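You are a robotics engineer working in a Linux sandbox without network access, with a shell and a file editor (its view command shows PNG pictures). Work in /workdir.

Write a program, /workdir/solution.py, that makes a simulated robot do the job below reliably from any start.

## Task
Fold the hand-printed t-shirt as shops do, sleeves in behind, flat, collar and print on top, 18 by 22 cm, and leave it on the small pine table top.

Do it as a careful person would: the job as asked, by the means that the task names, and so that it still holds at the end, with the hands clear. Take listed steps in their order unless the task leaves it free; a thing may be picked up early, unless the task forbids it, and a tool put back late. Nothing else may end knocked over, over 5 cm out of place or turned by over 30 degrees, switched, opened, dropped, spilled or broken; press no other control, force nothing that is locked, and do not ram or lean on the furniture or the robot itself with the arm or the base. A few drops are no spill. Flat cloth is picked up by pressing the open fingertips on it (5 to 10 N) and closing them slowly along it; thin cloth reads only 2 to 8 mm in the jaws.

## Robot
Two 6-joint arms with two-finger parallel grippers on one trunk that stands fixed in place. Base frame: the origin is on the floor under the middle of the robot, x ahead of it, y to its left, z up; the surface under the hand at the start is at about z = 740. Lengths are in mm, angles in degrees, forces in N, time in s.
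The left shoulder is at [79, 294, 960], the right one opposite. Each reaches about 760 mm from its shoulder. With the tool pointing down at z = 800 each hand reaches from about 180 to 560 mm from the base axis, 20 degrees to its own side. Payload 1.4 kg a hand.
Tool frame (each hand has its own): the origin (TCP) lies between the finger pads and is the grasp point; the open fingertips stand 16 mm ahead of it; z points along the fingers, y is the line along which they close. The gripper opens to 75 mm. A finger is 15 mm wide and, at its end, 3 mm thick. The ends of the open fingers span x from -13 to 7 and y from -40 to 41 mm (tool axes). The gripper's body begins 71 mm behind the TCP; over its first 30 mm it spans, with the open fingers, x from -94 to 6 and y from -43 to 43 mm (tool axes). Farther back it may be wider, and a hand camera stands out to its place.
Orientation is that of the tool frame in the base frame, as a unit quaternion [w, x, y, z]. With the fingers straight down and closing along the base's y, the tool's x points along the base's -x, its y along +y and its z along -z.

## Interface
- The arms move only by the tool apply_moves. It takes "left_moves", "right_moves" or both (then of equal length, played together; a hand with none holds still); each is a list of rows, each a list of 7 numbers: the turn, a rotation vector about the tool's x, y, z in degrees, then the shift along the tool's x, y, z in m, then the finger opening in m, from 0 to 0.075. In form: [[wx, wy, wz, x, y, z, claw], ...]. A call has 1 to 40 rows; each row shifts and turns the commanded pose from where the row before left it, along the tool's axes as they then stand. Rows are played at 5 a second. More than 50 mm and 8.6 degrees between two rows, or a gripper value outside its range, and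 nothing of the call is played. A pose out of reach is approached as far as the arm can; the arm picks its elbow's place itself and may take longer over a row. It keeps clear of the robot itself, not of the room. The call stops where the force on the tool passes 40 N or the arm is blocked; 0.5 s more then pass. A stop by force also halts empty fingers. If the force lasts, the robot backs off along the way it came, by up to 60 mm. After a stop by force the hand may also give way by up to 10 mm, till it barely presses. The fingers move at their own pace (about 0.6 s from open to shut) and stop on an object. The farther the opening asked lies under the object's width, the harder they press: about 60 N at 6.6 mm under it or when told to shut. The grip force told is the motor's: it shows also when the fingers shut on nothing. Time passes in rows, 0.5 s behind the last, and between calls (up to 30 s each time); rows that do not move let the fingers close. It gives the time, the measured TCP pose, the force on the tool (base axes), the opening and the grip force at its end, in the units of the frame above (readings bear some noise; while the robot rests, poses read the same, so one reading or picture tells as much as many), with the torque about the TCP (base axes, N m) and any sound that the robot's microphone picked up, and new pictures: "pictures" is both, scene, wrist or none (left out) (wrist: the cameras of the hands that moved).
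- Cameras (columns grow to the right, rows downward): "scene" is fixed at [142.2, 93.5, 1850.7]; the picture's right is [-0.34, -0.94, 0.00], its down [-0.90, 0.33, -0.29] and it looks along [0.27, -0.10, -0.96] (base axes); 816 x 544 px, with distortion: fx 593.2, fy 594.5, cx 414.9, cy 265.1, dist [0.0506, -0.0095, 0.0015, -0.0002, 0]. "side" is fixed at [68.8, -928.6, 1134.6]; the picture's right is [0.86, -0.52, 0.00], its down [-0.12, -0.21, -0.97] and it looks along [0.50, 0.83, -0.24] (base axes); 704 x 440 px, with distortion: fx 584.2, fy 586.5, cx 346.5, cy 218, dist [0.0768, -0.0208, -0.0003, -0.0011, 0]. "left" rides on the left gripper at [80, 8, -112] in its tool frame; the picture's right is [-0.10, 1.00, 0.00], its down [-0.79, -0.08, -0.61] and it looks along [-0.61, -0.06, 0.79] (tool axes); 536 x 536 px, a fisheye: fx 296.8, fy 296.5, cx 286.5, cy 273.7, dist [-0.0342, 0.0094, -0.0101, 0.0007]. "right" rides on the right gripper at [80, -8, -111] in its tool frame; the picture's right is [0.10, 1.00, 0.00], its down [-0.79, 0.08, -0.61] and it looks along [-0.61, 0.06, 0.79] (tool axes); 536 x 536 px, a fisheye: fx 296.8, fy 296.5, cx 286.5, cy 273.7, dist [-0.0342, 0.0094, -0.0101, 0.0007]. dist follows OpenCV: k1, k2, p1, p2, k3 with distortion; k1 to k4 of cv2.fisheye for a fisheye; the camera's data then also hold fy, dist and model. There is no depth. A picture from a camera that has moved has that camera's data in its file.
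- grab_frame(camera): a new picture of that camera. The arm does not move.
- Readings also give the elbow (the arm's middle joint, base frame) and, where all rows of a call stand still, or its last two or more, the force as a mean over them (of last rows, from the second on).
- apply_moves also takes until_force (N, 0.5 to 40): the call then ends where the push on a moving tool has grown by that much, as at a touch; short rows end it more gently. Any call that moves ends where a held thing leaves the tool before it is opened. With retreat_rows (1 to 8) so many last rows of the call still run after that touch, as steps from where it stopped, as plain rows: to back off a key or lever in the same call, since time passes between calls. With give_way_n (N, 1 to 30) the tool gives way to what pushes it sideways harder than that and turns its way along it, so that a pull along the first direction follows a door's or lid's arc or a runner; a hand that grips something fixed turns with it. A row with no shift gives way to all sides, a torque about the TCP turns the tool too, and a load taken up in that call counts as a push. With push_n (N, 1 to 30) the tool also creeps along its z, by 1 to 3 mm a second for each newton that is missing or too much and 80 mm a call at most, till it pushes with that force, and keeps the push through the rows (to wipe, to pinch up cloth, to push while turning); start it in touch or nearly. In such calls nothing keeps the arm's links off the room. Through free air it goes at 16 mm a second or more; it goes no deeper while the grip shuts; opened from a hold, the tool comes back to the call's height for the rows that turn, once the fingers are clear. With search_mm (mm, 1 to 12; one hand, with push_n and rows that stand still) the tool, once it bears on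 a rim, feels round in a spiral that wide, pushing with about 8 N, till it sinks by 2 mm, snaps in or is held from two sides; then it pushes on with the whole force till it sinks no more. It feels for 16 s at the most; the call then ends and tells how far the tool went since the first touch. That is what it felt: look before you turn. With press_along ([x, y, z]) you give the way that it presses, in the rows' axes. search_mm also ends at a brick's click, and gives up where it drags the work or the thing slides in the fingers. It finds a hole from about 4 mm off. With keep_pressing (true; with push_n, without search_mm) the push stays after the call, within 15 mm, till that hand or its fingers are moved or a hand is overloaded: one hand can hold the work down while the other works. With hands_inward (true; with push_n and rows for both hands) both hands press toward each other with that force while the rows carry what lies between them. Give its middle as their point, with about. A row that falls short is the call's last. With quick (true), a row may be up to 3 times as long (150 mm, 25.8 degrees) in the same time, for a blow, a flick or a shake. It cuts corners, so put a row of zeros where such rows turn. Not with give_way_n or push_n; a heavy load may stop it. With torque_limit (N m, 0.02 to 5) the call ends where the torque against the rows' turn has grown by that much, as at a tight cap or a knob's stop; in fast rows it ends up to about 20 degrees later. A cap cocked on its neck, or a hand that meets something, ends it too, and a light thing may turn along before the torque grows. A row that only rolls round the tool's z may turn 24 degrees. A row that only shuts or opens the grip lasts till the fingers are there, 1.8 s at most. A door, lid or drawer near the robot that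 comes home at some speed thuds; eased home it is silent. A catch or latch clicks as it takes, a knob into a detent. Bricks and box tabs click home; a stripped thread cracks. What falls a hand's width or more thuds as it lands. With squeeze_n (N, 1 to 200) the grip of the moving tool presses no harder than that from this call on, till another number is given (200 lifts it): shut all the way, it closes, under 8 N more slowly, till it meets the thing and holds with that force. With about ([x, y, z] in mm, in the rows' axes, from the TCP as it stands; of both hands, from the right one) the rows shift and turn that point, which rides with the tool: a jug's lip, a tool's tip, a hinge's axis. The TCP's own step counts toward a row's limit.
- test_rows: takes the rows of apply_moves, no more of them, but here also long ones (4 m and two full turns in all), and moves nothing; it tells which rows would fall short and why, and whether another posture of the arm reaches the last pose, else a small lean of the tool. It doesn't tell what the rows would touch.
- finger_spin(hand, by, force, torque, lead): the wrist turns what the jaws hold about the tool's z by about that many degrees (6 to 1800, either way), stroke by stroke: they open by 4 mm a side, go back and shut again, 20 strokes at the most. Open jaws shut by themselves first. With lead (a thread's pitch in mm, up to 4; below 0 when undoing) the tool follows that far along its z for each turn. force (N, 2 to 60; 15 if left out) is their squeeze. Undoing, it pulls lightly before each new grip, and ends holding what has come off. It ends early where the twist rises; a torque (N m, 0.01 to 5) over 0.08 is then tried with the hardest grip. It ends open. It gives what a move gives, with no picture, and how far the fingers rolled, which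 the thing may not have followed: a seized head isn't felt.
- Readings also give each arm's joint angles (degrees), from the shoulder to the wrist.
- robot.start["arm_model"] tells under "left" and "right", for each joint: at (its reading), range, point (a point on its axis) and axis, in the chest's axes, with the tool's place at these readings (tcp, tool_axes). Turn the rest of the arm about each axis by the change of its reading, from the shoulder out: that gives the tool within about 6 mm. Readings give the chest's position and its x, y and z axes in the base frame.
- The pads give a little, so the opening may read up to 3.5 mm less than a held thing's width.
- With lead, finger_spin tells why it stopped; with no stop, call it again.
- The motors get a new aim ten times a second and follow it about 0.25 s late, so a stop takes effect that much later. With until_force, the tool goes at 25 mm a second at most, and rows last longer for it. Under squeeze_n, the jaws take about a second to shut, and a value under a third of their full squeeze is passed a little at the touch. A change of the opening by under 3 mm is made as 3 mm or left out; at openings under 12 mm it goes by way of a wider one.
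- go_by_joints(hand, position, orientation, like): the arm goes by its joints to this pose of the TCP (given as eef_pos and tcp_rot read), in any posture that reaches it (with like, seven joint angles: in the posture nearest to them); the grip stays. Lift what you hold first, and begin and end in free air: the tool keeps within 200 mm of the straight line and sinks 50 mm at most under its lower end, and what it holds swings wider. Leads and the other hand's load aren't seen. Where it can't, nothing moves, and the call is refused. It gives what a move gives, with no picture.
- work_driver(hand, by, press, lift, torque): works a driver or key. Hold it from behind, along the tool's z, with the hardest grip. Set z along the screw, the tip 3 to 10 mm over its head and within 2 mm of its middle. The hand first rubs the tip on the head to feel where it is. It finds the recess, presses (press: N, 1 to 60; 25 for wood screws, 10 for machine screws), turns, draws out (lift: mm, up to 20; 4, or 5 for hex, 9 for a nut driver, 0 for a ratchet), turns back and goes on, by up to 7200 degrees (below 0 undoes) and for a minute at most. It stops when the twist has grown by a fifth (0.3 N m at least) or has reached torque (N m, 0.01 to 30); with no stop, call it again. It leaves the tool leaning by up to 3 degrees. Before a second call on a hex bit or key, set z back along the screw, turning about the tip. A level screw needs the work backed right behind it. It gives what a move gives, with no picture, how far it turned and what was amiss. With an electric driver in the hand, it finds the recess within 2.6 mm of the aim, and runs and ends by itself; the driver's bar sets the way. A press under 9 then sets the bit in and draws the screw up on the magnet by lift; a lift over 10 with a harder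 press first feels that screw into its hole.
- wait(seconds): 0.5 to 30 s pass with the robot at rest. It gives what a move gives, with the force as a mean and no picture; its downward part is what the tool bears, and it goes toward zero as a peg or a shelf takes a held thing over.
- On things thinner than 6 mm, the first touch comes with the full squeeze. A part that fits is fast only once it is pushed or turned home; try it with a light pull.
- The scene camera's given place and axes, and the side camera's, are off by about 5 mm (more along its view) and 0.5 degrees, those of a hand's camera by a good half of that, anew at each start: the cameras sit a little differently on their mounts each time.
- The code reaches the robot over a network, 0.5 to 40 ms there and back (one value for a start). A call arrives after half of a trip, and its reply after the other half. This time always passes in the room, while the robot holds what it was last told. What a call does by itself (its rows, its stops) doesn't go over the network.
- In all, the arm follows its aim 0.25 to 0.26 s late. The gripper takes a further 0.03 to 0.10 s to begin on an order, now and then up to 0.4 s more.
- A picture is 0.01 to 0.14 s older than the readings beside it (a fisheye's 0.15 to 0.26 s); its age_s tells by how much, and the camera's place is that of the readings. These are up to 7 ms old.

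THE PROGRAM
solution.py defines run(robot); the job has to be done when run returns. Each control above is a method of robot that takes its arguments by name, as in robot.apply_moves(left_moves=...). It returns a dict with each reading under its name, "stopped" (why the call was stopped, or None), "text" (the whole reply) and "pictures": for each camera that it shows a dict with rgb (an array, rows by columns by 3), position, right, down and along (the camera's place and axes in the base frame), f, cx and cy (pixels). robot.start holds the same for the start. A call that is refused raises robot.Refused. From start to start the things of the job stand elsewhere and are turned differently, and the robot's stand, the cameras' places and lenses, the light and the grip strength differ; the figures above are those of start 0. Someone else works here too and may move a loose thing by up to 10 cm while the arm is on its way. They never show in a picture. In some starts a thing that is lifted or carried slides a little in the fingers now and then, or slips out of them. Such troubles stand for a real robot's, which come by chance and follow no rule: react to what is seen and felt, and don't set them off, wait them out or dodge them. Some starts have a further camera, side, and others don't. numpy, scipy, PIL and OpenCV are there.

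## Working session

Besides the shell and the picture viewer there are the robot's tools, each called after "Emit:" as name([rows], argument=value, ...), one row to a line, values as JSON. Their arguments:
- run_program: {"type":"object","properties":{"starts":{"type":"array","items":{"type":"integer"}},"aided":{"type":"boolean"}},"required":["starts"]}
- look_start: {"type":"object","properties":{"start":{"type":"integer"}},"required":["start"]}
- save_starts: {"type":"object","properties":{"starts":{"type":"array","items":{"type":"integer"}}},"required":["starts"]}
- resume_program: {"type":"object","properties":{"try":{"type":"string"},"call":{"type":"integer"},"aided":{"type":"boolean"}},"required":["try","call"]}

Start 0 reads:
time: 0.0
left_eef_pos: [337.8, 202.9, 949.9]
left_tcp_rot: [0.0, -0.001, 1.0, -0.003]
left_wrist_force: [-0.7, -1.1, -0.7]
left_moment: [-0.01, 0.02, -0.03]
left_finger_gap: 75.0
left_grip_force: 0.2
left_joint angles: [16.6, 14.3, 0.0, 95.4, 70.3, 89.6, 16.7]
left_elbow: [141.0, 276.0, 1216.0]
right_eef_pos: [311.7, -121.5, 951.0]
right_tcp_rot: [0.003, -0.001, 1.0, 0.006]
right_wrist_force: [0.2, -0.3, 0.1]
right_moment: [0.0, 0.03, 0.01]
right_finger_gap: 75.0
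right_grip_force: 0.0
right_joint angles: [30.9, 15.6, 0.0, 93.3, 70.3, 89.6, 30.9]
right_elbow: [137.9, -253.0, 1214.1]
chest position: [-0.0, -0.0, 959.9]
chest axes: [[1.0, 0.0004, 0.0], [-0.0004, 1.0, 0.0], [0.0, 0.0, 1.0]]
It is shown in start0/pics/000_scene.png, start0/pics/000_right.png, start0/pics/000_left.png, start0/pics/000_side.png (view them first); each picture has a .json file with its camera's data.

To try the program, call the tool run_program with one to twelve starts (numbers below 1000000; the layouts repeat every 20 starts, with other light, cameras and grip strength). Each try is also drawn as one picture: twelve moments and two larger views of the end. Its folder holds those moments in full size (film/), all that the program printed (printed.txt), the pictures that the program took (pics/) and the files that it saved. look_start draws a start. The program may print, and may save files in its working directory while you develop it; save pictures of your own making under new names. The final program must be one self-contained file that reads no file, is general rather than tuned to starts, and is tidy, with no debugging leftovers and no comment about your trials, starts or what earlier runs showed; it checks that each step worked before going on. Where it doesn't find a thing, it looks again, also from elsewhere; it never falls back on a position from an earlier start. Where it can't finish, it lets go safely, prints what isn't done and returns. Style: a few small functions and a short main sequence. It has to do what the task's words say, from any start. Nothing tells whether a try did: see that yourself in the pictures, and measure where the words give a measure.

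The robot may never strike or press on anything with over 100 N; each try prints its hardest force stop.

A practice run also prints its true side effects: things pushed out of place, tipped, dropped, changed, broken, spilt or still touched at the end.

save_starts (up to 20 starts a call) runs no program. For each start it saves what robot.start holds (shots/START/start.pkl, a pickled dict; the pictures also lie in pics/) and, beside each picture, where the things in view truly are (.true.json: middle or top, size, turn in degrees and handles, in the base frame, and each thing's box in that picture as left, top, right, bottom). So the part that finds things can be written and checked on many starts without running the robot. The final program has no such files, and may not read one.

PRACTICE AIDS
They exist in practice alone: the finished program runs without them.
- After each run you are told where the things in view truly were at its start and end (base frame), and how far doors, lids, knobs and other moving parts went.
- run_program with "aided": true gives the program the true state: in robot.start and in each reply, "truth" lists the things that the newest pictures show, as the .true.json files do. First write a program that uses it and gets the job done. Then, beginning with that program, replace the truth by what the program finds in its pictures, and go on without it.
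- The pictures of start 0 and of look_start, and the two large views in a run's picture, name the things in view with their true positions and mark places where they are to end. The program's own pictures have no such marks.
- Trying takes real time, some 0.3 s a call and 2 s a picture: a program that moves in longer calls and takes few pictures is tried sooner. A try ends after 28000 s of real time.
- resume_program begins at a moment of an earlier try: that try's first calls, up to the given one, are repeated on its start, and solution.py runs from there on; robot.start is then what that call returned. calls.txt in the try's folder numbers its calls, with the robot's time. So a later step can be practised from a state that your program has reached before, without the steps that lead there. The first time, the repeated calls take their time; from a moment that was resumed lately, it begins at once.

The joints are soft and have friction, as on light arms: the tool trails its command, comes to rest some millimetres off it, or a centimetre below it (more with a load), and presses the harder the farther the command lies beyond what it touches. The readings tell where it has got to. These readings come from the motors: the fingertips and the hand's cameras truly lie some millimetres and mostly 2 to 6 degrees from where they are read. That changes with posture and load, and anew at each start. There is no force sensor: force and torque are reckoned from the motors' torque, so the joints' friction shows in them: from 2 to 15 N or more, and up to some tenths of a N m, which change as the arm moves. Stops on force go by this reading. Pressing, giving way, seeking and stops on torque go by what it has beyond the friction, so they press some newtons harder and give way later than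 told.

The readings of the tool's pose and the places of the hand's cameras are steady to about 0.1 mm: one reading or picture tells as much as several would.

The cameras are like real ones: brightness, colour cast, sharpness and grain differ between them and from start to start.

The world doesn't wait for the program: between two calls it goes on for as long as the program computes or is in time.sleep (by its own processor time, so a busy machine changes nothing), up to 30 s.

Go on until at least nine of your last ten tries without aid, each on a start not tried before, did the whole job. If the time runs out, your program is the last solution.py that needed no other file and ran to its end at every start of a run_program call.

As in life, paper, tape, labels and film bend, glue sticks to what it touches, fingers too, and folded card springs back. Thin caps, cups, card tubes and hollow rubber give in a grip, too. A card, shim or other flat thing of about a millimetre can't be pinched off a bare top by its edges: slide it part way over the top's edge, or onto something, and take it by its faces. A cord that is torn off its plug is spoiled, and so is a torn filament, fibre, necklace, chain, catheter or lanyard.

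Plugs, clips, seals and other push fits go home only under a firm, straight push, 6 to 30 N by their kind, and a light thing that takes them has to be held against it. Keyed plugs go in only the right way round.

```bash
cd /workdir; ls -laR . | head -50; nproc; free -g; python3 -V; python3 -c "import numpy, scipy, cv2, PIL; print(numpy.__version__, scipy.__version__, cv2.__version__, PIL.__version__)"
```

```text
.:
total 16
drwxr-xr-x  4 agent agent 4096 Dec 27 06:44 .
drwxr-xr-x 22 root  root  4096 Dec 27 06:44 ..
drwxr-xr-x  2 agent agent 4096 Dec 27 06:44 pics
drwxr-xr-x  3 agent agent 4096 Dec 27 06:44 start0

./pics:
total 8
drwxr-xr-x 2 agent agent 4096 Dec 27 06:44 .
drwxr-xr-x 4 agent agent 4096 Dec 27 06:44 ..

./start0:
total 12
drwxr-xr-x 3 agent agent 4096 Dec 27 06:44 .
drwxr-xr-x 4 agent agent 4096 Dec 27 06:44 ..
drwxr-xr-x 2 agent agent 4096 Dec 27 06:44 pics

./start0/pics:
total 1684
drwxr-xr-x 2 agent agent   4096 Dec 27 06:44 .
drwxr-xr-x 3 agent agent   4096 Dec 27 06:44 ..
-rw-r--r-- 1 agent agent    275 Jan  1  1970 000_left.json
-rw-r--r-- 1 agent agent 392618 Jan  1  1970 000_left.png
-rw-r--r-- 1 agent agent    273 Jan  1  1970 000_right.json
-rw-r--r-- 1 agent agent 314641 Jan  1  1970 000_right.png
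-rw-r--r-- 1 agent agent    275 Jan  1  1970 000_scene.json
-rw-r--r-- 1 agent agent 561592 Jan  1  1970 000_scene.png
-rw-r--r-- 1 agent agent    276 Jan  1  1970 000_side.json
-rw-r--r-- 1 agent agent 424780 Jan  1  1970 000_side.png
2
               total        used        free      shared  buff/cache   available
Mem:               3           0           3           0           0           3
Swap:              0           0           0
Python 3.13.15
2.3.5 1.16.1 4.12.0 12.3.0
```

View /workdir/start0/pics/000_scene.png

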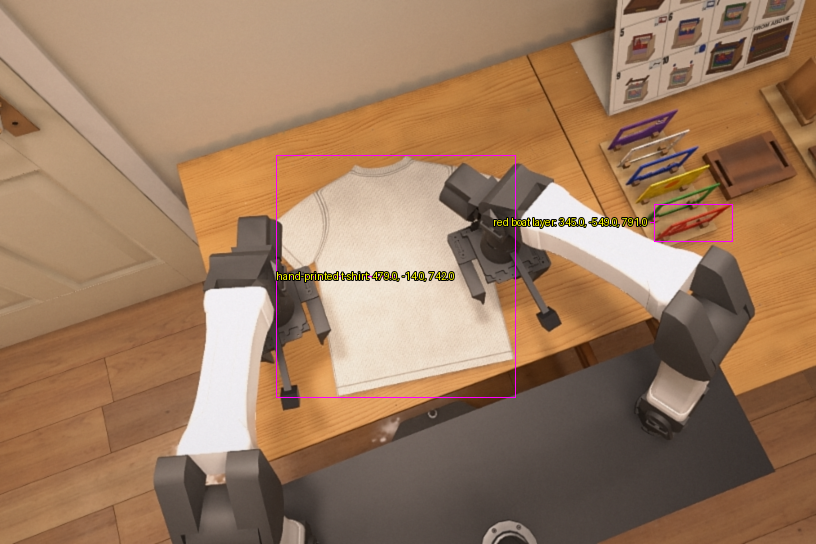

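View /workdir/start0/pics/000_right.png

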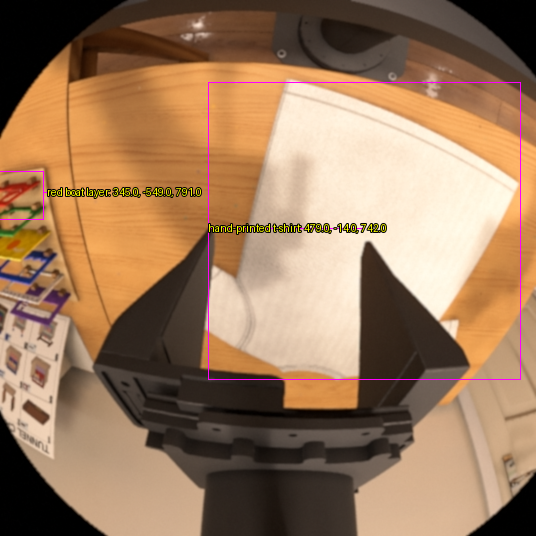

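View /workdir/start0/pics/000_left.png

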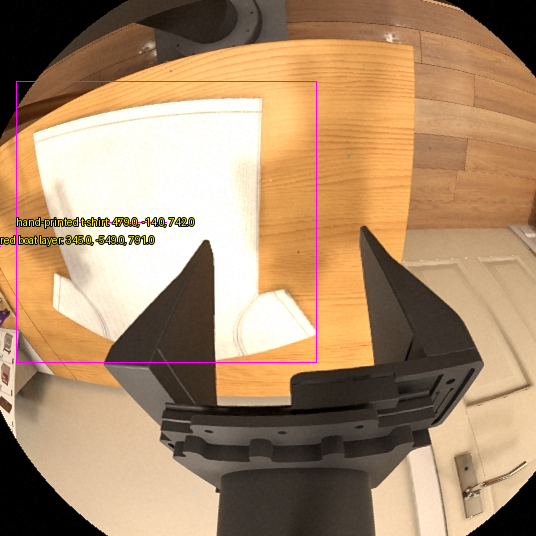

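View /workdir/start0/pics/000_side.png

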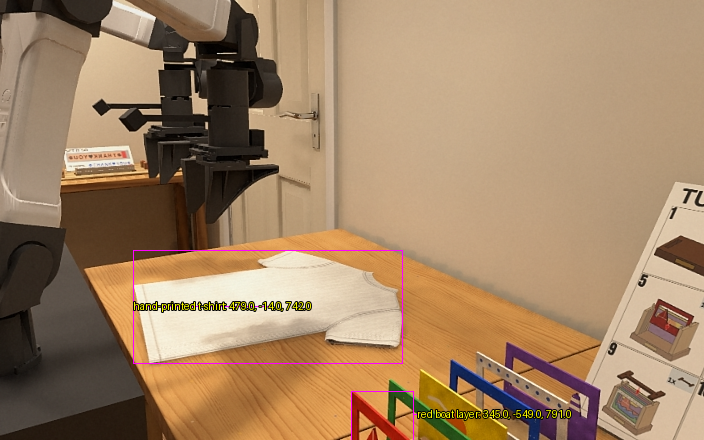

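Emit:
save_starts(starts=[0,1,2,3,4,5,6,7,8,9,10,11,12,13,14,15,16,17,18,19])

```text
shots/0: start.pkl, pics/000_scene.true.json, pics/000_right.true.json, pics/000_left.true.json, pics/000_side.true.json
shots/1: start.pkl, pics/000_scene.true.json, pics/000_right.true.json, pics/000_left.true.json, pics/000_side.true.json
shots/2: start.pkl, pics/000_scene.true.json, pics/000_right.true.json, pics/000_left.true.json, pics/000_side.true.json
shots/3: start.pkl, pics/000_scene.true.json, pics/000_right.true.json, pics/000_left.true.json, pics/000_side.true.json
shots/4: start.pkl, pics/000_scene.true.json, pics/000_right.true.json, pics/000_left.true.json, pics/000_side.true.json
shots/5: start.pkl, pics/000_scene.true.json, pics/000_right.true.json, pics/000_left.true.json, pics/000_side.true.json
shots/6: start.pkl, pics/000_scene.true.json, pics/000_right.true.json, pics/000_left.true.json, pics/000_side.true.json
shots/7: start.pkl, pics/000_scene.true.json, pics/000_right.true.json, pics/000_left.true.json, pics/000_side.true.json
shots/8: start.pkl, pics/000_scene.true.json, pics/000_right.true.json, pics/000_left.true.json, pics/000_side.true.json
shots/9: start.pkl, pics/000_scene.true.json, pics/000_right.true.json, pics/000_left.true.json, pics/000_side.true.json
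shots/10: start.pkl, pics/000_scene.true.json, pics/000_right.true.json, pics/000_left.true.json, pics/000_side.true.json
shots/11: start.pkl, pics/000_scene.true.json, pics/000_right.true.json, pics/000_left.true.json, pics/000_side.true.json
shots/12: start.pkl, pics/000_scene.true.json, pics/000_right.true.json, pics/000_left.true.json, pics/000_side.true.json
shots/13: start.pkl, pics/000_scene.true.json, pics/000_right.true.json, pics/000_left.true.json, pics/000_side.true.json
shots/14: start.pkl, pics/000_scene.true.json, pics/000_right.true.json, pics/000_left.true.json, pics/000_side.true.json
shots/15: start.pkl, pics/000_scene.true.json, pics/000_right.true.json, pics/000_left.true.json, pics/000_side.true.json
shots/16: start.pkl, pics/000_scene.true.json, pics/000_right.true.json, pics/000_left.true.json, pics/000_side.true.json
shots/17: start.pkl, pics/000_scene.true.json, pics/000_right.true.json, pics/000_left.true.json, pics/000_side.true.json
shots/18: start.pkl, pics/000_scene.true.json, pics/000_right.true.json, pics/000_left.true.json, pics/000_side.true.json
shots/19: start.pkl, pics/000_scene.true.json, pics/000_right.true.json, pics/000_left.true.json, pics/000_side.true.json
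```

```bash
cd /workdir; cat start0/pics/*.json; ls -R shots | head -40; pip list 2>/dev/null
```

```text
{"position": [257.7, 211.7, 1062.9], "right": [0.0967, 0.9953, -0.0065], "down": [0.7871, -0.0724, 0.6126], "along": [0.6093, -0.0643, -0.7904], "f": 296.8, "cx": 286.5, "cy": 273.7, "fy": 296.5, "dist": [-0.0342, 0.0094, -0.0101, 0.0007], "model": "fisheye", "age_s": 0.212}{"position": [229.5, -129.9, 1062.2], "right": [-0.0978, 0.9952, 0.0125], "down": [0.7818, 0.069, 0.6197], "along": [0.6158, 0.0704, -0.7848], "f": 296.8, "cx": 286.5, "cy": 273.7, "fy": 296.5, "dist": [-0.0342, 0.0094, -0.0101, 0.0007], "model": "fisheye", "age_s": 0.221}{"position": [142.2, 93.5, 1850.7], "right": [-0.3428, -0.9394, 0.0], "down": [-0.8997, 0.3283, -0.2876], "along": [0.2701, -0.0986, -0.9578], "f": 593.2, "cx": 414.9, "cy": 265.1, "fy": 594.5, "dist": [0.0506, -0.0095, 0.0015, -0.0002, 0], "model": "radial", "age_s": 0.041}{"position": [68.8, -928.6, 1134.6], "right": [0.8568, -0.5157, 0.0], "down": [-0.1248, -0.2074, -0.9703], "along": [0.5004, 0.8313, -0.2421], "f": 584.2, "cx": 346.5, "cy": 218.0, "fy": 586.5, "dist": [0.0768, -0.0208, -0.0003, -0.0011, 0], "model": "radial", "age_s": 0.047}shots:
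0
1
10
11
12
13
14
15
16
17
18
19
2
3
4
5
6
7
8
9

shots/0:
pics
start.pkl

shots/0/pics:
000_left.json
000_left.png
000_left.true.json
000_right.json
000_right.png
000_right.true.json
000_scene.json
000_scene.png
000_scene.true.json
000_side.json
000_side.png
000_side.true.json
```

```bash
cd /workdir; cat shots/0/pics/000_scene.true.json; echo; python3 -c "
import pickle
d=pickle.load(open('shots/0/start.pkl','rb'))
for k,v in d.items():
    if k=='pictures':
        for c,p in v.items(): print(c,{a:(b if a!='rgb' else b.shape) for a,b in p.items()})
    else: print(k,repr(v))
"
python3 -c "
import json,pickle
for i in range(20):
    t=json.load(open(f'shots/{i}/pics/000_scene.true.json'))
    d=pickle.load(open(f'shots/{i}/start.pkl','rb'))
    print(i,[x for x in (t if isinstance(t,list) else t['things']) if 'shirt' in str(x)], d['left_eef_pos'], d['right_eef_pos'], d['pictures']['scene']['position'])
"
```

```text
{"time_s": 0.0, "things": [{"name": "small pine table top", "top": [520.0, -39.0, 740.0], "size": [768.0, 610.0], "yaw": -90.0}, {"name": "hand-printed t-shirt", "centre": [479.0, -14.0, 742.0], "corners": [[226.0, -145.0, 742.0], [556.0, -280.0, 743.0], [629.0, 219.0, 743.0], [274.0, 184.0, 742.0]], "top_z": 749.0, "own_corners": [[226.0, -145.0, 742.0], [274.0, 184.0, 742.0], [629.0, 219.0, 743.0], [556.0, -280.0, 743.0]], "lies_open": 1.0, "neck": [680.0, -43.0, 742.0], "box": [276, 155, 515, 397]}, {"name": "red boat layer", "centre": [345.0, -549.0, 791.0], "size": [120.0, 3.0, 84.0], "yaw": -90.0, "tilt": 0, "foot_top_z": [749.0, 833.0], "box": [654, 204, 732, 241]}]}
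stopped None
text 'time: 0.0\nleft_eef_pos: [337.8, 202.9, 949.9]\nleft_tcp_rot: [0.0, -0.001, 1.0, -0.003]\nleft_wrist_force: [-0.7, -1.1, -0.7]\nleft_moment: [-0.01, 0.02, -0.03]\nleft_finger_gap: 75.0\nleft_grip_force: 0.2\nleft_joint angles: [16.6, 14.3, 0.0, 95.4, 70.3, 89.6, 16.7]\nleft_elbow: [141.0, 276.0, 1216.0]\nright_eef_pos: [311.7, -121.5, 951.0]\nright_tcp_rot: [0.003, -0.001, 1.0, 0.006]\nright_wrist_force: [0.2, -0.3, 0.1]\nright_moment: [0.0, 0.03, 0.01]\nright_finger_gap: 75.0\nright_grip_force: 0.0\nright_joint angles: [30.9, 15.6, 0.0, 93.3, 70.3, 89.6, 30.9]\nright_elbow: [137.9, -253.0, 1214.1]\nchest position: [-0.0, -0.0, 959.9]\nchest axes: [[1.0, 0.0004, 0.0], [-0.0004, 1.0, 0.0], [0.0, 0.0, 1.0]]'
time 0.0
left_eef_pos [337.8, 202.9, 949.9]
left_tcp_rot [0.0, -0.001, 1.0, -0.003]
left_wrist_force [-0.7, -1.1, -0.7]
left_moment [-0.01, 0.02, -0.03]
left_finger_gap 75.0
left_grip_force 0.2
left_joint angles [16.6, 14.3, 0.0, 95.4, 70.3, 89.6, 16.7]
left_elbow [141.0, 276.0, 1216.0]
right_eef_pos [311.7, -121.5, 951.0]
right_tcp_rot [0.003, -0.001, 1.0, 0.006]
right_wrist_force [0.2, -0.3, 0.1]
right_moment [0.0, 0.03, 0.01]
right_finger_gap 75.0
right_grip_force 0.0
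right_joint angles [30.9, 15.6, 0.0, 93.3, 70.3, 89.6, 30.9]
right_elbow [137.9, -253.0, 1214.1]
chest position [-0.0, -0.0, 959.9]
chest axes [[1.0, 0.0004, 0.0], [-0.0004, 1.0, 0.0], [0.0, 0.0, 1.0]]
scene {'position': array([ 142.2,   93.5, 1850.7]), 'right': array([-0.3428, -0.9394,  0.    ]), 'down': array([-0.8997,  0.3283, -0.2876]), 'along': array([ 0.2701, -0.0986, -0.9578]), 'f': 593.2, 'cx': 414.9, 'cy': 265.1, 'fy': 594.5, 'dist': array([ 0.0506, -0.0095,  0.0015, -0.0002,  0.    ]), 'model': 'radial', 'age_s': 0.041, 'rgb': (544, 816, 3)}
right {'position': array([ 229.5, -129.9, 1062.2]), 'right': array([-0.0978,  0.9952,  0.0125]), 'down': array([0.7818, 0.069 , 0.6197]), 'along': array([ 0.6158,  0.0704, -0.7848]), 'f': 296.8, 'cx': 286.5, 'cy': 273.7, 'fy': 296.5, 'dist': array([-0.0342,  0.0094, -0.0101,  0.0007]), 'model': 'fisheye', 'age_s': 0.221, 'rgb': (536, 536, 3)}
left {'position': array([ 257.7,  211.7, 1062.9]), 'right': array([ 0.0967,  0.9953, -0.0065]), 'down': array([ 0.7871, -0.0724,  0.6126]), 'along': array([ 0.6093, -0.0643, -0.7904]), 'f': 296.8, 'cx': 286.5, 'cy': 273.7, 'fy': 296.5, 'dist': array([-0.0342,  0.0094, -0.0101,  0.0007]), 'model': 'fisheye', 'age_s': 0.212, 'rgb': (536, 536, 3)}
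side {'position': array([  68.8, -928.6, 1134.6]), 'right': array([ 0.8568, -0.5157,  0.    ]), 'down': array([-0.1248, -0.2074, -0.9703]), 'along': array([ 0.5004,  0.8313, -0.2421]), 'f': 584.2, 'cx': 346.5, 'cy': 218.0, 'fy': 586.5, 'dist': array([ 0.0768, -0.0208, -0.0003, -0.0011,  0.    ]), 'model': 'radial', 'age_s': 0.047, 'rgb': (440, 704, 3)}
arm_model {'left': {'at': [16.61, 14.25, 0.0, 95.37, 70.3, 89.59, 16.66], 'range': [[-148.0, 173.0], [-88.0, 118.0], [0.0, 0.0], [2.0, 175.0], [-88.0, 88.0], [2.0, 178.0], [-118.0, 118.0]], 'point': [[60.0, 300.0, -40.9], [79.2, 294.3, 0.0], [79.2, 294.3, 0.0], [141.4, 275.7, 255.9], [381.9, 204.0, 230.1], [419.9, 192.7, 156.2], [382.0, 203.7, 120.8]], 'axis': [[0.0, 0.0, -1.0], [0.2858, 0.9583, 0.0], [0.0, 0.0, 0.0], [0.2858, 0.9583, 0.0], [0.2858, 0.9583, 0.0], [0.9583, -0.2858, 0.0014], [0.0007, 0.0073, 1.0]], 'slides': [False, False, False, False, False, False, False], 'tcp': [337.9, 202.7, -10.2], 'tool_axes': [[-1.0, -0.0009, 0.0007], [-0.0009, 1.0, -0.0073], [-0.0007, -0.0073, -1.0]]}, 'right': {'at': [30.93, 15.58, 0.0, 93.32, 70.34, 89.59, 30.9], 'range': [[-148.0, 173.0], [-88.0, 118.0], [0.0, 0.0], [2.0, 175.0], [-88.0, 88.0], [2.0, 178.0], [-118.0, 118.0]], 'point': [[60.0, -300.0, -40.9], [77.1, -289.7, 0.0], [77.1, -289.7, 0.0], [138.0, -253.3, 254.3], [353.5, -124.1, 231.7], [388.2, -103.3, 158.2], [354.6, -123.2, 122.4]], 'axis': [[0.0, 0.0, 1.0], [-0.514, 0.8578, 0.0], [0.0, 0.0, 0.0], [-0.514, 0.8578, 0.0], [-0.514, 0.8578, 0.0], [-0.8577, -0.514, -0.0133], [0.0077, 0.013, -0.9999]], 'slides': [False, False, False, False, False, False, False], 'tcp': [311.6, -121.5, -8.9], 'tool_axes': [[-1.0, -0.0005, -0.0077], [-0.0006, 0.9999, 0.013], [0.0077, 0.013, -0.9999]]}}
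0 [{'name': 'hand-printed t-shirt', 'centre': [479.0, -14.0, 742.0], 'corners': [[226.0, -145.0, 742.0], [556.0, -280.0, 743.0], [629.0, 219.0, 743.0], [274.0, 184.0, 742.0]], 'top_z': 749.0, 'own_corners': [[226.0, -145.0, 742.0], [274.0, 184.0, 742.0], [629.0, 219.0, 743.0], [556.0, -280.0, 743.0]], 'lies_open': 1.0, 'neck': [680.0, -43.0, 742.0], 'box': [276, 155, 515, 397]}] [337.8, 202.9, 949.9] [311.7, -121.5, 951.0] [ 142.2   93.5 1850.7]
1 [{'name': 'hand-printed t-shirt', 'centre': [438.0, -157.0, 742.0], 'corners': [[204.0, 6.0, 742.0], [210.0, -327.0, 742.0], [557.0, -407.0, 742.0], [549.0, 97.0, 742.0]], 'top_z': 747.0, 'own_corners': [[210.0, -327.0, 742.0], [204.0, 6.0, 742.0], [549.0, 97.0, 742.0], [557.0, -407.0, 742.0]], 'lies_open': 1.0, 'neck': [641.0, -153.0, 742.0], 'box': [308, 154, 541, 385]}] [312.8, 114.5, 951.4] [281.9, -178.4, 1025.5] [7.0000e-01 4.6500e+01 2.1816e+03]
2 [{'name': 'hand-printed t-shirt', 'centre': [563.0, -212.0, 742.0], 'corners': [[316.0, -69.0, 742.0], [349.0, -401.0, 742.0], [702.0, -452.0, 743.0], [653.0, 50.0, 743.0]], 'top_z': 749.0, 'own_corners': [[349.0, -401.0, 742.0], [316.0, -69.0, 742.0], [653.0, 50.0, 743.0], [702.0, -452.0, 743.0]], 'lies_open': 1.0, 'neck': [765.0, -193.0, 742.0], 'box': [209, 141, 518, 415]}] [267.5, 50.2, 951.2] [359.3, -284.8, 950.7] [ 553.   -64.7 1903. ]
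3 [{'name': 'hand-printed t-shirt', 'centre': [440.0, -80.0, 742.0], 'corners': [[192.0, 60.0, 742.0], [228.0, -271.0, 742.0], [582.0, -318.0, 743.0], [526.0, 183.0, 743.0]], 'top_z': 748.0, 'own_corners': [[228.0, -271.0, 742.0], [192.0, 60.0, 742.0], [526.0, 183.0, 743.0], [582.0, -318.0, 743.0]], 'lies_open': 1.0, 'neck': [642.0, -58.0, 742.0], 'box': [317, 186, 527, 385]}] [287.3, 171.0, 1000.9] [264.6, -67.0, 1005.1] [ 647.4 -432.2 2185.3]
4 [{'name': 'hand-printed t-shirt', 'centre': [511.0, -146.0, 742.0], 'corners': [[259.0, -12.0, 742.0], [304.0, -342.0, 742.0], [658.0, -381.0, 742.0], [591.0, 119.0, 743.0]], 'top_z': 749.0, 'own_corners': [[304.0, -342.0, 742.0], [259.0, -12.0, 742.0], [591.0, 119.0, 743.0], [658.0, -381.0, 742.0]], 'lies_open': 1.0, 'neck': [712.0, -119.0, 742.0], 'box': [203, 149, 539, 472]}] [299.8, 142.9, 996.8] [315.5, -105.9, 950.6] [ 601.6   16.4 1899.4]
5 [{'name': 'hand-printed t-shirt', 'centre': [474.0, -1.0, 742.0], 'corners': [[213.0, 115.0, 742.0], [281.0, -211.0, 742.0], [638.0, -224.0, 743.0], [534.0, 269.0, 743.0]], 'top_z': 751.0, 'own_corners': [[281.0, -211.0, 742.0], [213.0, 115.0, 742.0], [534.0, 269.0, 743.0], [638.0, -224.0, 743.0]], 'lies_open': 1.0, 'neck': [673.0, 41.0, 742.0], 'box': [211, 149, 477, 415]}] [297.8, 150.2, 974.1] [263.2, -68.0, 1012.6] [ 152.9  179.3 1853.8]
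6 [{'name': 'hand-printed t-shirt', 'centre': [518.0, -67.0, 742.0], 'corners': [[262.0, -192.0, 742.0], [588.0, -335.0, 743.0], [674.0, 162.0, 743.0], [318.0, 136.0, 742.0]], 'top_z': 748.0, 'own_corners': [[262.0, -192.0, 742.0], [318.0, 136.0, 742.0], [674.0, 162.0, 743.0], [588.0, -335.0, 743.0]], 'lies_open': 1.0, 'neck': [718.0, -102.0, 742.0], 'box': [338, 182, 541, 369]}] [301.8, 138.9, 1013.1] [320.6, -88.6, 951.0] [ 716.3 -288.9 1850.2]
7 [{'name': 'hand-printed t-shirt', 'centre': [484.0, -85.0, 742.0], 'corners': [[247.0, 73.0, 742.0], [259.0, -259.0, 742.0], [608.0, -333.0, 743.0], [590.0, 171.0, 743.0]], 'top_z': 748.0, 'own_corners': [[259.0, -259.0, 742.0], [247.0, 73.0, 742.0], [590.0, 171.0, 743.0], [608.0, -333.0, 743.0]], 'lies_open': 1.0, 'neck': [687.0, -78.0, 742.0], 'box': [353, 173, 559, 376]}] [267.6, 50.8, 951.3] [288.9, -166.1, 992.5] [ 523.4 -257.3 1900.7]
8 [{'name': 'hand-printed t-shirt', 'centre': [557.0, -195.0, 742.0], 'corners': [[316.0, -43.0, 742.0], [336.0, -375.0, 742.0], [687.0, -439.0, 743.0], [656.0, 64.0, 743.0]], 'top_z': 748.0, 'own_corners': [[336.0, -375.0, 742.0], [316.0, -43.0, 742.0], [656.0, 64.0, 743.0], [687.0, -439.0, 743.0]], 'lies_open': 1.0, 'neck': [760.0, -182.0, 742.0], 'box': [213, 168, 549, 484]}] [310.0, 119.3, 972.2] [291.9, -161.6, 1000.9] [ 767.1   15.6 1869.3]
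9 [{'name': 'hand-printed t-shirt', 'centre': [437.0, -2.0, 742.0], 'corners': [[195.0, -152.0, 742.0], [534.0, -262.0, 743.0], [569.0, 242.0, 743.0], [218.0, 180.0, 742.0]], 'top_z': 748.0, 'own_corners': [[195.0, -152.0, 742.0], [218.0, 180.0, 742.0], [569.0, 242.0, 743.0], [534.0, -262.0, 743.0]], 'lies_open': 1.0, 'neck': [639.0, -16.0, 742.0], 'box': [240, 230, 554, 542]}] [282.3, 175.3, 991.9] [265.2, -69.1, 1002.2] [ 453.8   96.4 1901.5]
10 [{'name': 'hand-printed t-shirt', 'centre': [493.0, -71.0, 742.0], 'corners': [[254.0, 85.0, 742.0], [270.0, -248.0, 742.0], [620.0, -317.0, 743.0], [596.0, 187.0, 743.0]], 'top_z': 748.0, 'own_corners': [[270.0, -248.0, 742.0], [254.0, 85.0, 742.0], [596.0, 187.0, 743.0], [620.0, -317.0, 743.0]], 'lies_open': 1.0, 'neck': [696.0, -61.0, 742.0], 'box': [355, 199, 556, 378]}] [311.9, 118.5, 977.6] [314.7, -110.4, 951.3] [ 612.9 -417.6 1838.3]
11 [{'name': 'hand-printed t-shirt', 'centre': [489.0, -100.0, 742.0], 'corners': [[240.0, -239.0, 742.0], [575.0, -363.0, 743.0], [632.0, 138.0, 743.0], [278.0, 92.0, 742.0]], 'top_z': 749.0, 'own_corners': [[240.0, -239.0, 742.0], [278.0, 92.0, 742.0], [632.0, 138.0, 743.0], [575.0, -363.0, 743.0]], 'lies_open': 1.0, 'neck': [691.0, -123.0, 742.0], 'box': [273, 131, 517, 363]}] [325.7, 82.8, 951.1] [336.3, -201.3, 950.5] [  89.7   47.5 1838.1]
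12 [{'name': 'hand-printed t-shirt', 'centre': [514.0, -75.0, 742.0], 'corners': [[259.0, -203.0, 742.0], [588.0, -342.0, 743.0], [667.0, 156.0, 743.0], [311.0, 126.0, 742.0]], 'top_z': 748.0, 'own_corners': [[259.0, -203.0, 742.0], [311.0, 126.0, 742.0], [667.0, 156.0, 743.0], [588.0, -342.0, 743.0]], 'lies_open': 1.0, 'neck': [714.0, -107.0, 742.0], 'box': [269, 98, 593, 391]}] [311.5, 124.8, 984.0] [380.8, -190.2, 950.6] [  69.5 -134.1 1830.3]
13 [{'name': 'hand-printed t-shirt', 'centre': [496.0, -114.0, 742.0], 'corners': [[237.0, 5.0, 742.0], [301.0, -322.0, 742.0], [657.0, -339.0, 743.0], [560.0, 156.0, 743.0]], 'top_z': 749.0, 'own_corners': [[301.0, -322.0, 742.0], [237.0, 5.0, 742.0], [560.0, 156.0, 743.0], [657.0, -339.0, 743.0]], 'lies_open': 1.0, 'neck': [695.0, -74.0, 742.0], 'box': [240, 165, 464, 401]}] [354.4, 177.3, 951.4] [305.6, -135.6, 975.9] [ 219.2  345.  2176.6]
14 [{'name': 'hand-printed t-shirt', 'centre': [475.0, -9.0, 742.0], 'corners': [[208.0, 91.0, 742.0], [295.0, -231.0, 742.0], [652.0, -223.0, 743.0], [519.0, 264.0, 743.0]], 'top_z': 748.0, 'own_corners': [[295.0, -231.0, 742.0], [208.0, 91.0, 742.0], [519.0, 264.0, 743.0], [652.0, -223.0, 743.0]], 'lies_open': 1.0, 'neck': [671.0, 44.0, 742.0], 'box': [322, 174, 537, 389]}] [324.4, 225.5, 1007.7] [323.9, -84.2, 951.0] [ 570.7 -107.6 1900.3]
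15 [{'name': 'hand-printed t-shirt', 'centre': [478.0, 11.0, 742.0], 'corners': [[208.0, 104.0, 742.0], [304.0, -215.0, 742.0], [660.0, -198.0, 743.0], [516.0, 285.0, 743.0]], 'top_z': 748.0, 'own_corners': [[304.0, -215.0, 742.0], [208.0, 104.0, 742.0], [516.0, 285.0, 743.0], [660.0, -198.0, 743.0]], 'lies_open': 1.0, 'neck': [672.0, 69.0, 742.0], 'box': [263, 182, 527, 433]}] [343.3, 275.4, 950.4] [265.1, -61.4, 999.5] [ 629.6  211.6 2232.1]
16 [{'name': 'hand-printed t-shirt', 'centre': [499.0, -90.0, 742.0], 'corners': [[248.0, 45.0, 742.0], [291.0, -285.0, 742.0], [645.0, -326.0, 743.0], [581.0, 175.0, 743.0]], 'top_z': 748.0, 'own_corners': [[291.0, -285.0, 742.0], [248.0, 45.0, 742.0], [581.0, 175.0, 743.0], [645.0, -326.0, 743.0]], 'lies_open': 1.0, 'neck': [700.0, -64.0, 742.0], 'box': [237, 127, 554, 454]}] [300.1, 146.1, 998.1] [318.7, -89.1, 950.4] [ 675.2  192.7 1864.9]
17 [{'name': 'hand-printed t-shirt', 'centre': [515.0, -79.0, 742.0], 'corners': [[247.0, 20.0, 742.0], [336.0, -301.0, 742.0], [693.0, -292.0, 743.0], [559.0, 194.0, 743.0]], 'top_z': 749.0, 'own_corners': [[336.0, -301.0, 742.0], [247.0, 20.0, 742.0], [559.0, 194.0, 743.0], [693.0, -292.0, 743.0]], 'lies_open': 1.0, 'neck': [710.0, -25.0, 742.0], 'box': [280, 127, 534, 378]}] [347.2, 189.9, 951.0] [350.6, -180.2, 950.5] [ 183.1  151.1 1842.1]
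18 [{'name': 'hand-printed t-shirt', 'centre': [475.0, -94.0, 742.0], 'corners': [[237.0, 63.0, 742.0], [251.0, -269.0, 742.0], [600.0, -341.0, 743.0], [580.0, 163.0, 743.0]], 'top_z': 748.0, 'own_corners': [[251.0, -269.0, 742.0], [237.0, 63.0, 742.0], [580.0, 163.0, 743.0], [600.0, -341.0, 743.0]], 'lies_open': 1.0, 'neck': [678.0, -85.0, 742.0], 'box': [298, 201, 526, 417]}] [316.0, 237.1, 950.2] [323.0, -87.9, 950.9] [ 601.5  -83.8 1896.4]
19 [{'name': 'hand-printed t-shirt', 'centre': [440.0, -186.0, 742.0], 'corners': [[172.0, -282.0, 742.0], [481.0, -460.0, 743.0], [620.0, 26.0, 743.0], [263.0, 38.0, 742.0]], 'top_z': 750.0, 'own_corners': [[172.0, -282.0, 742.0], [263.0, 38.0, 742.0], [620.0, 26.0, 743.0], [481.0, -460.0, 743.0]], 'lies_open': 1.0, 'neck': [635.0, -241.0, 742.0], 'box': [257, 134, 509, 362]}] [315.2, 112.4, 982.8] [332.4, -214.7, 950.3] [  82.8  110.2 2206.2]
```

```bash
cd /workdir; mkdir -p dev; python3 -c "
import cv2,numpy as np
for k in range(2):
    ims=[cv2.resize(cv2.imread(f'shots/{i}/pics/000_scene.png'),(612,408),interpolation=cv2.INTER_AREA) for i in range(k*10,k*10+10)]
    for j,im in enumerate(ims): cv2.putText(im,str(k*10+j),(10,30),0,1,(0,0,255),2)
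    ims+= [np.zeros_like(ims[0])]*2
    cv2.imwrite(f'dev/m{k}.png',np.vstack([np.hstack(ims[r*3:r*3+3]) for r in range(4)]))
"
```

```text
(no output)
```

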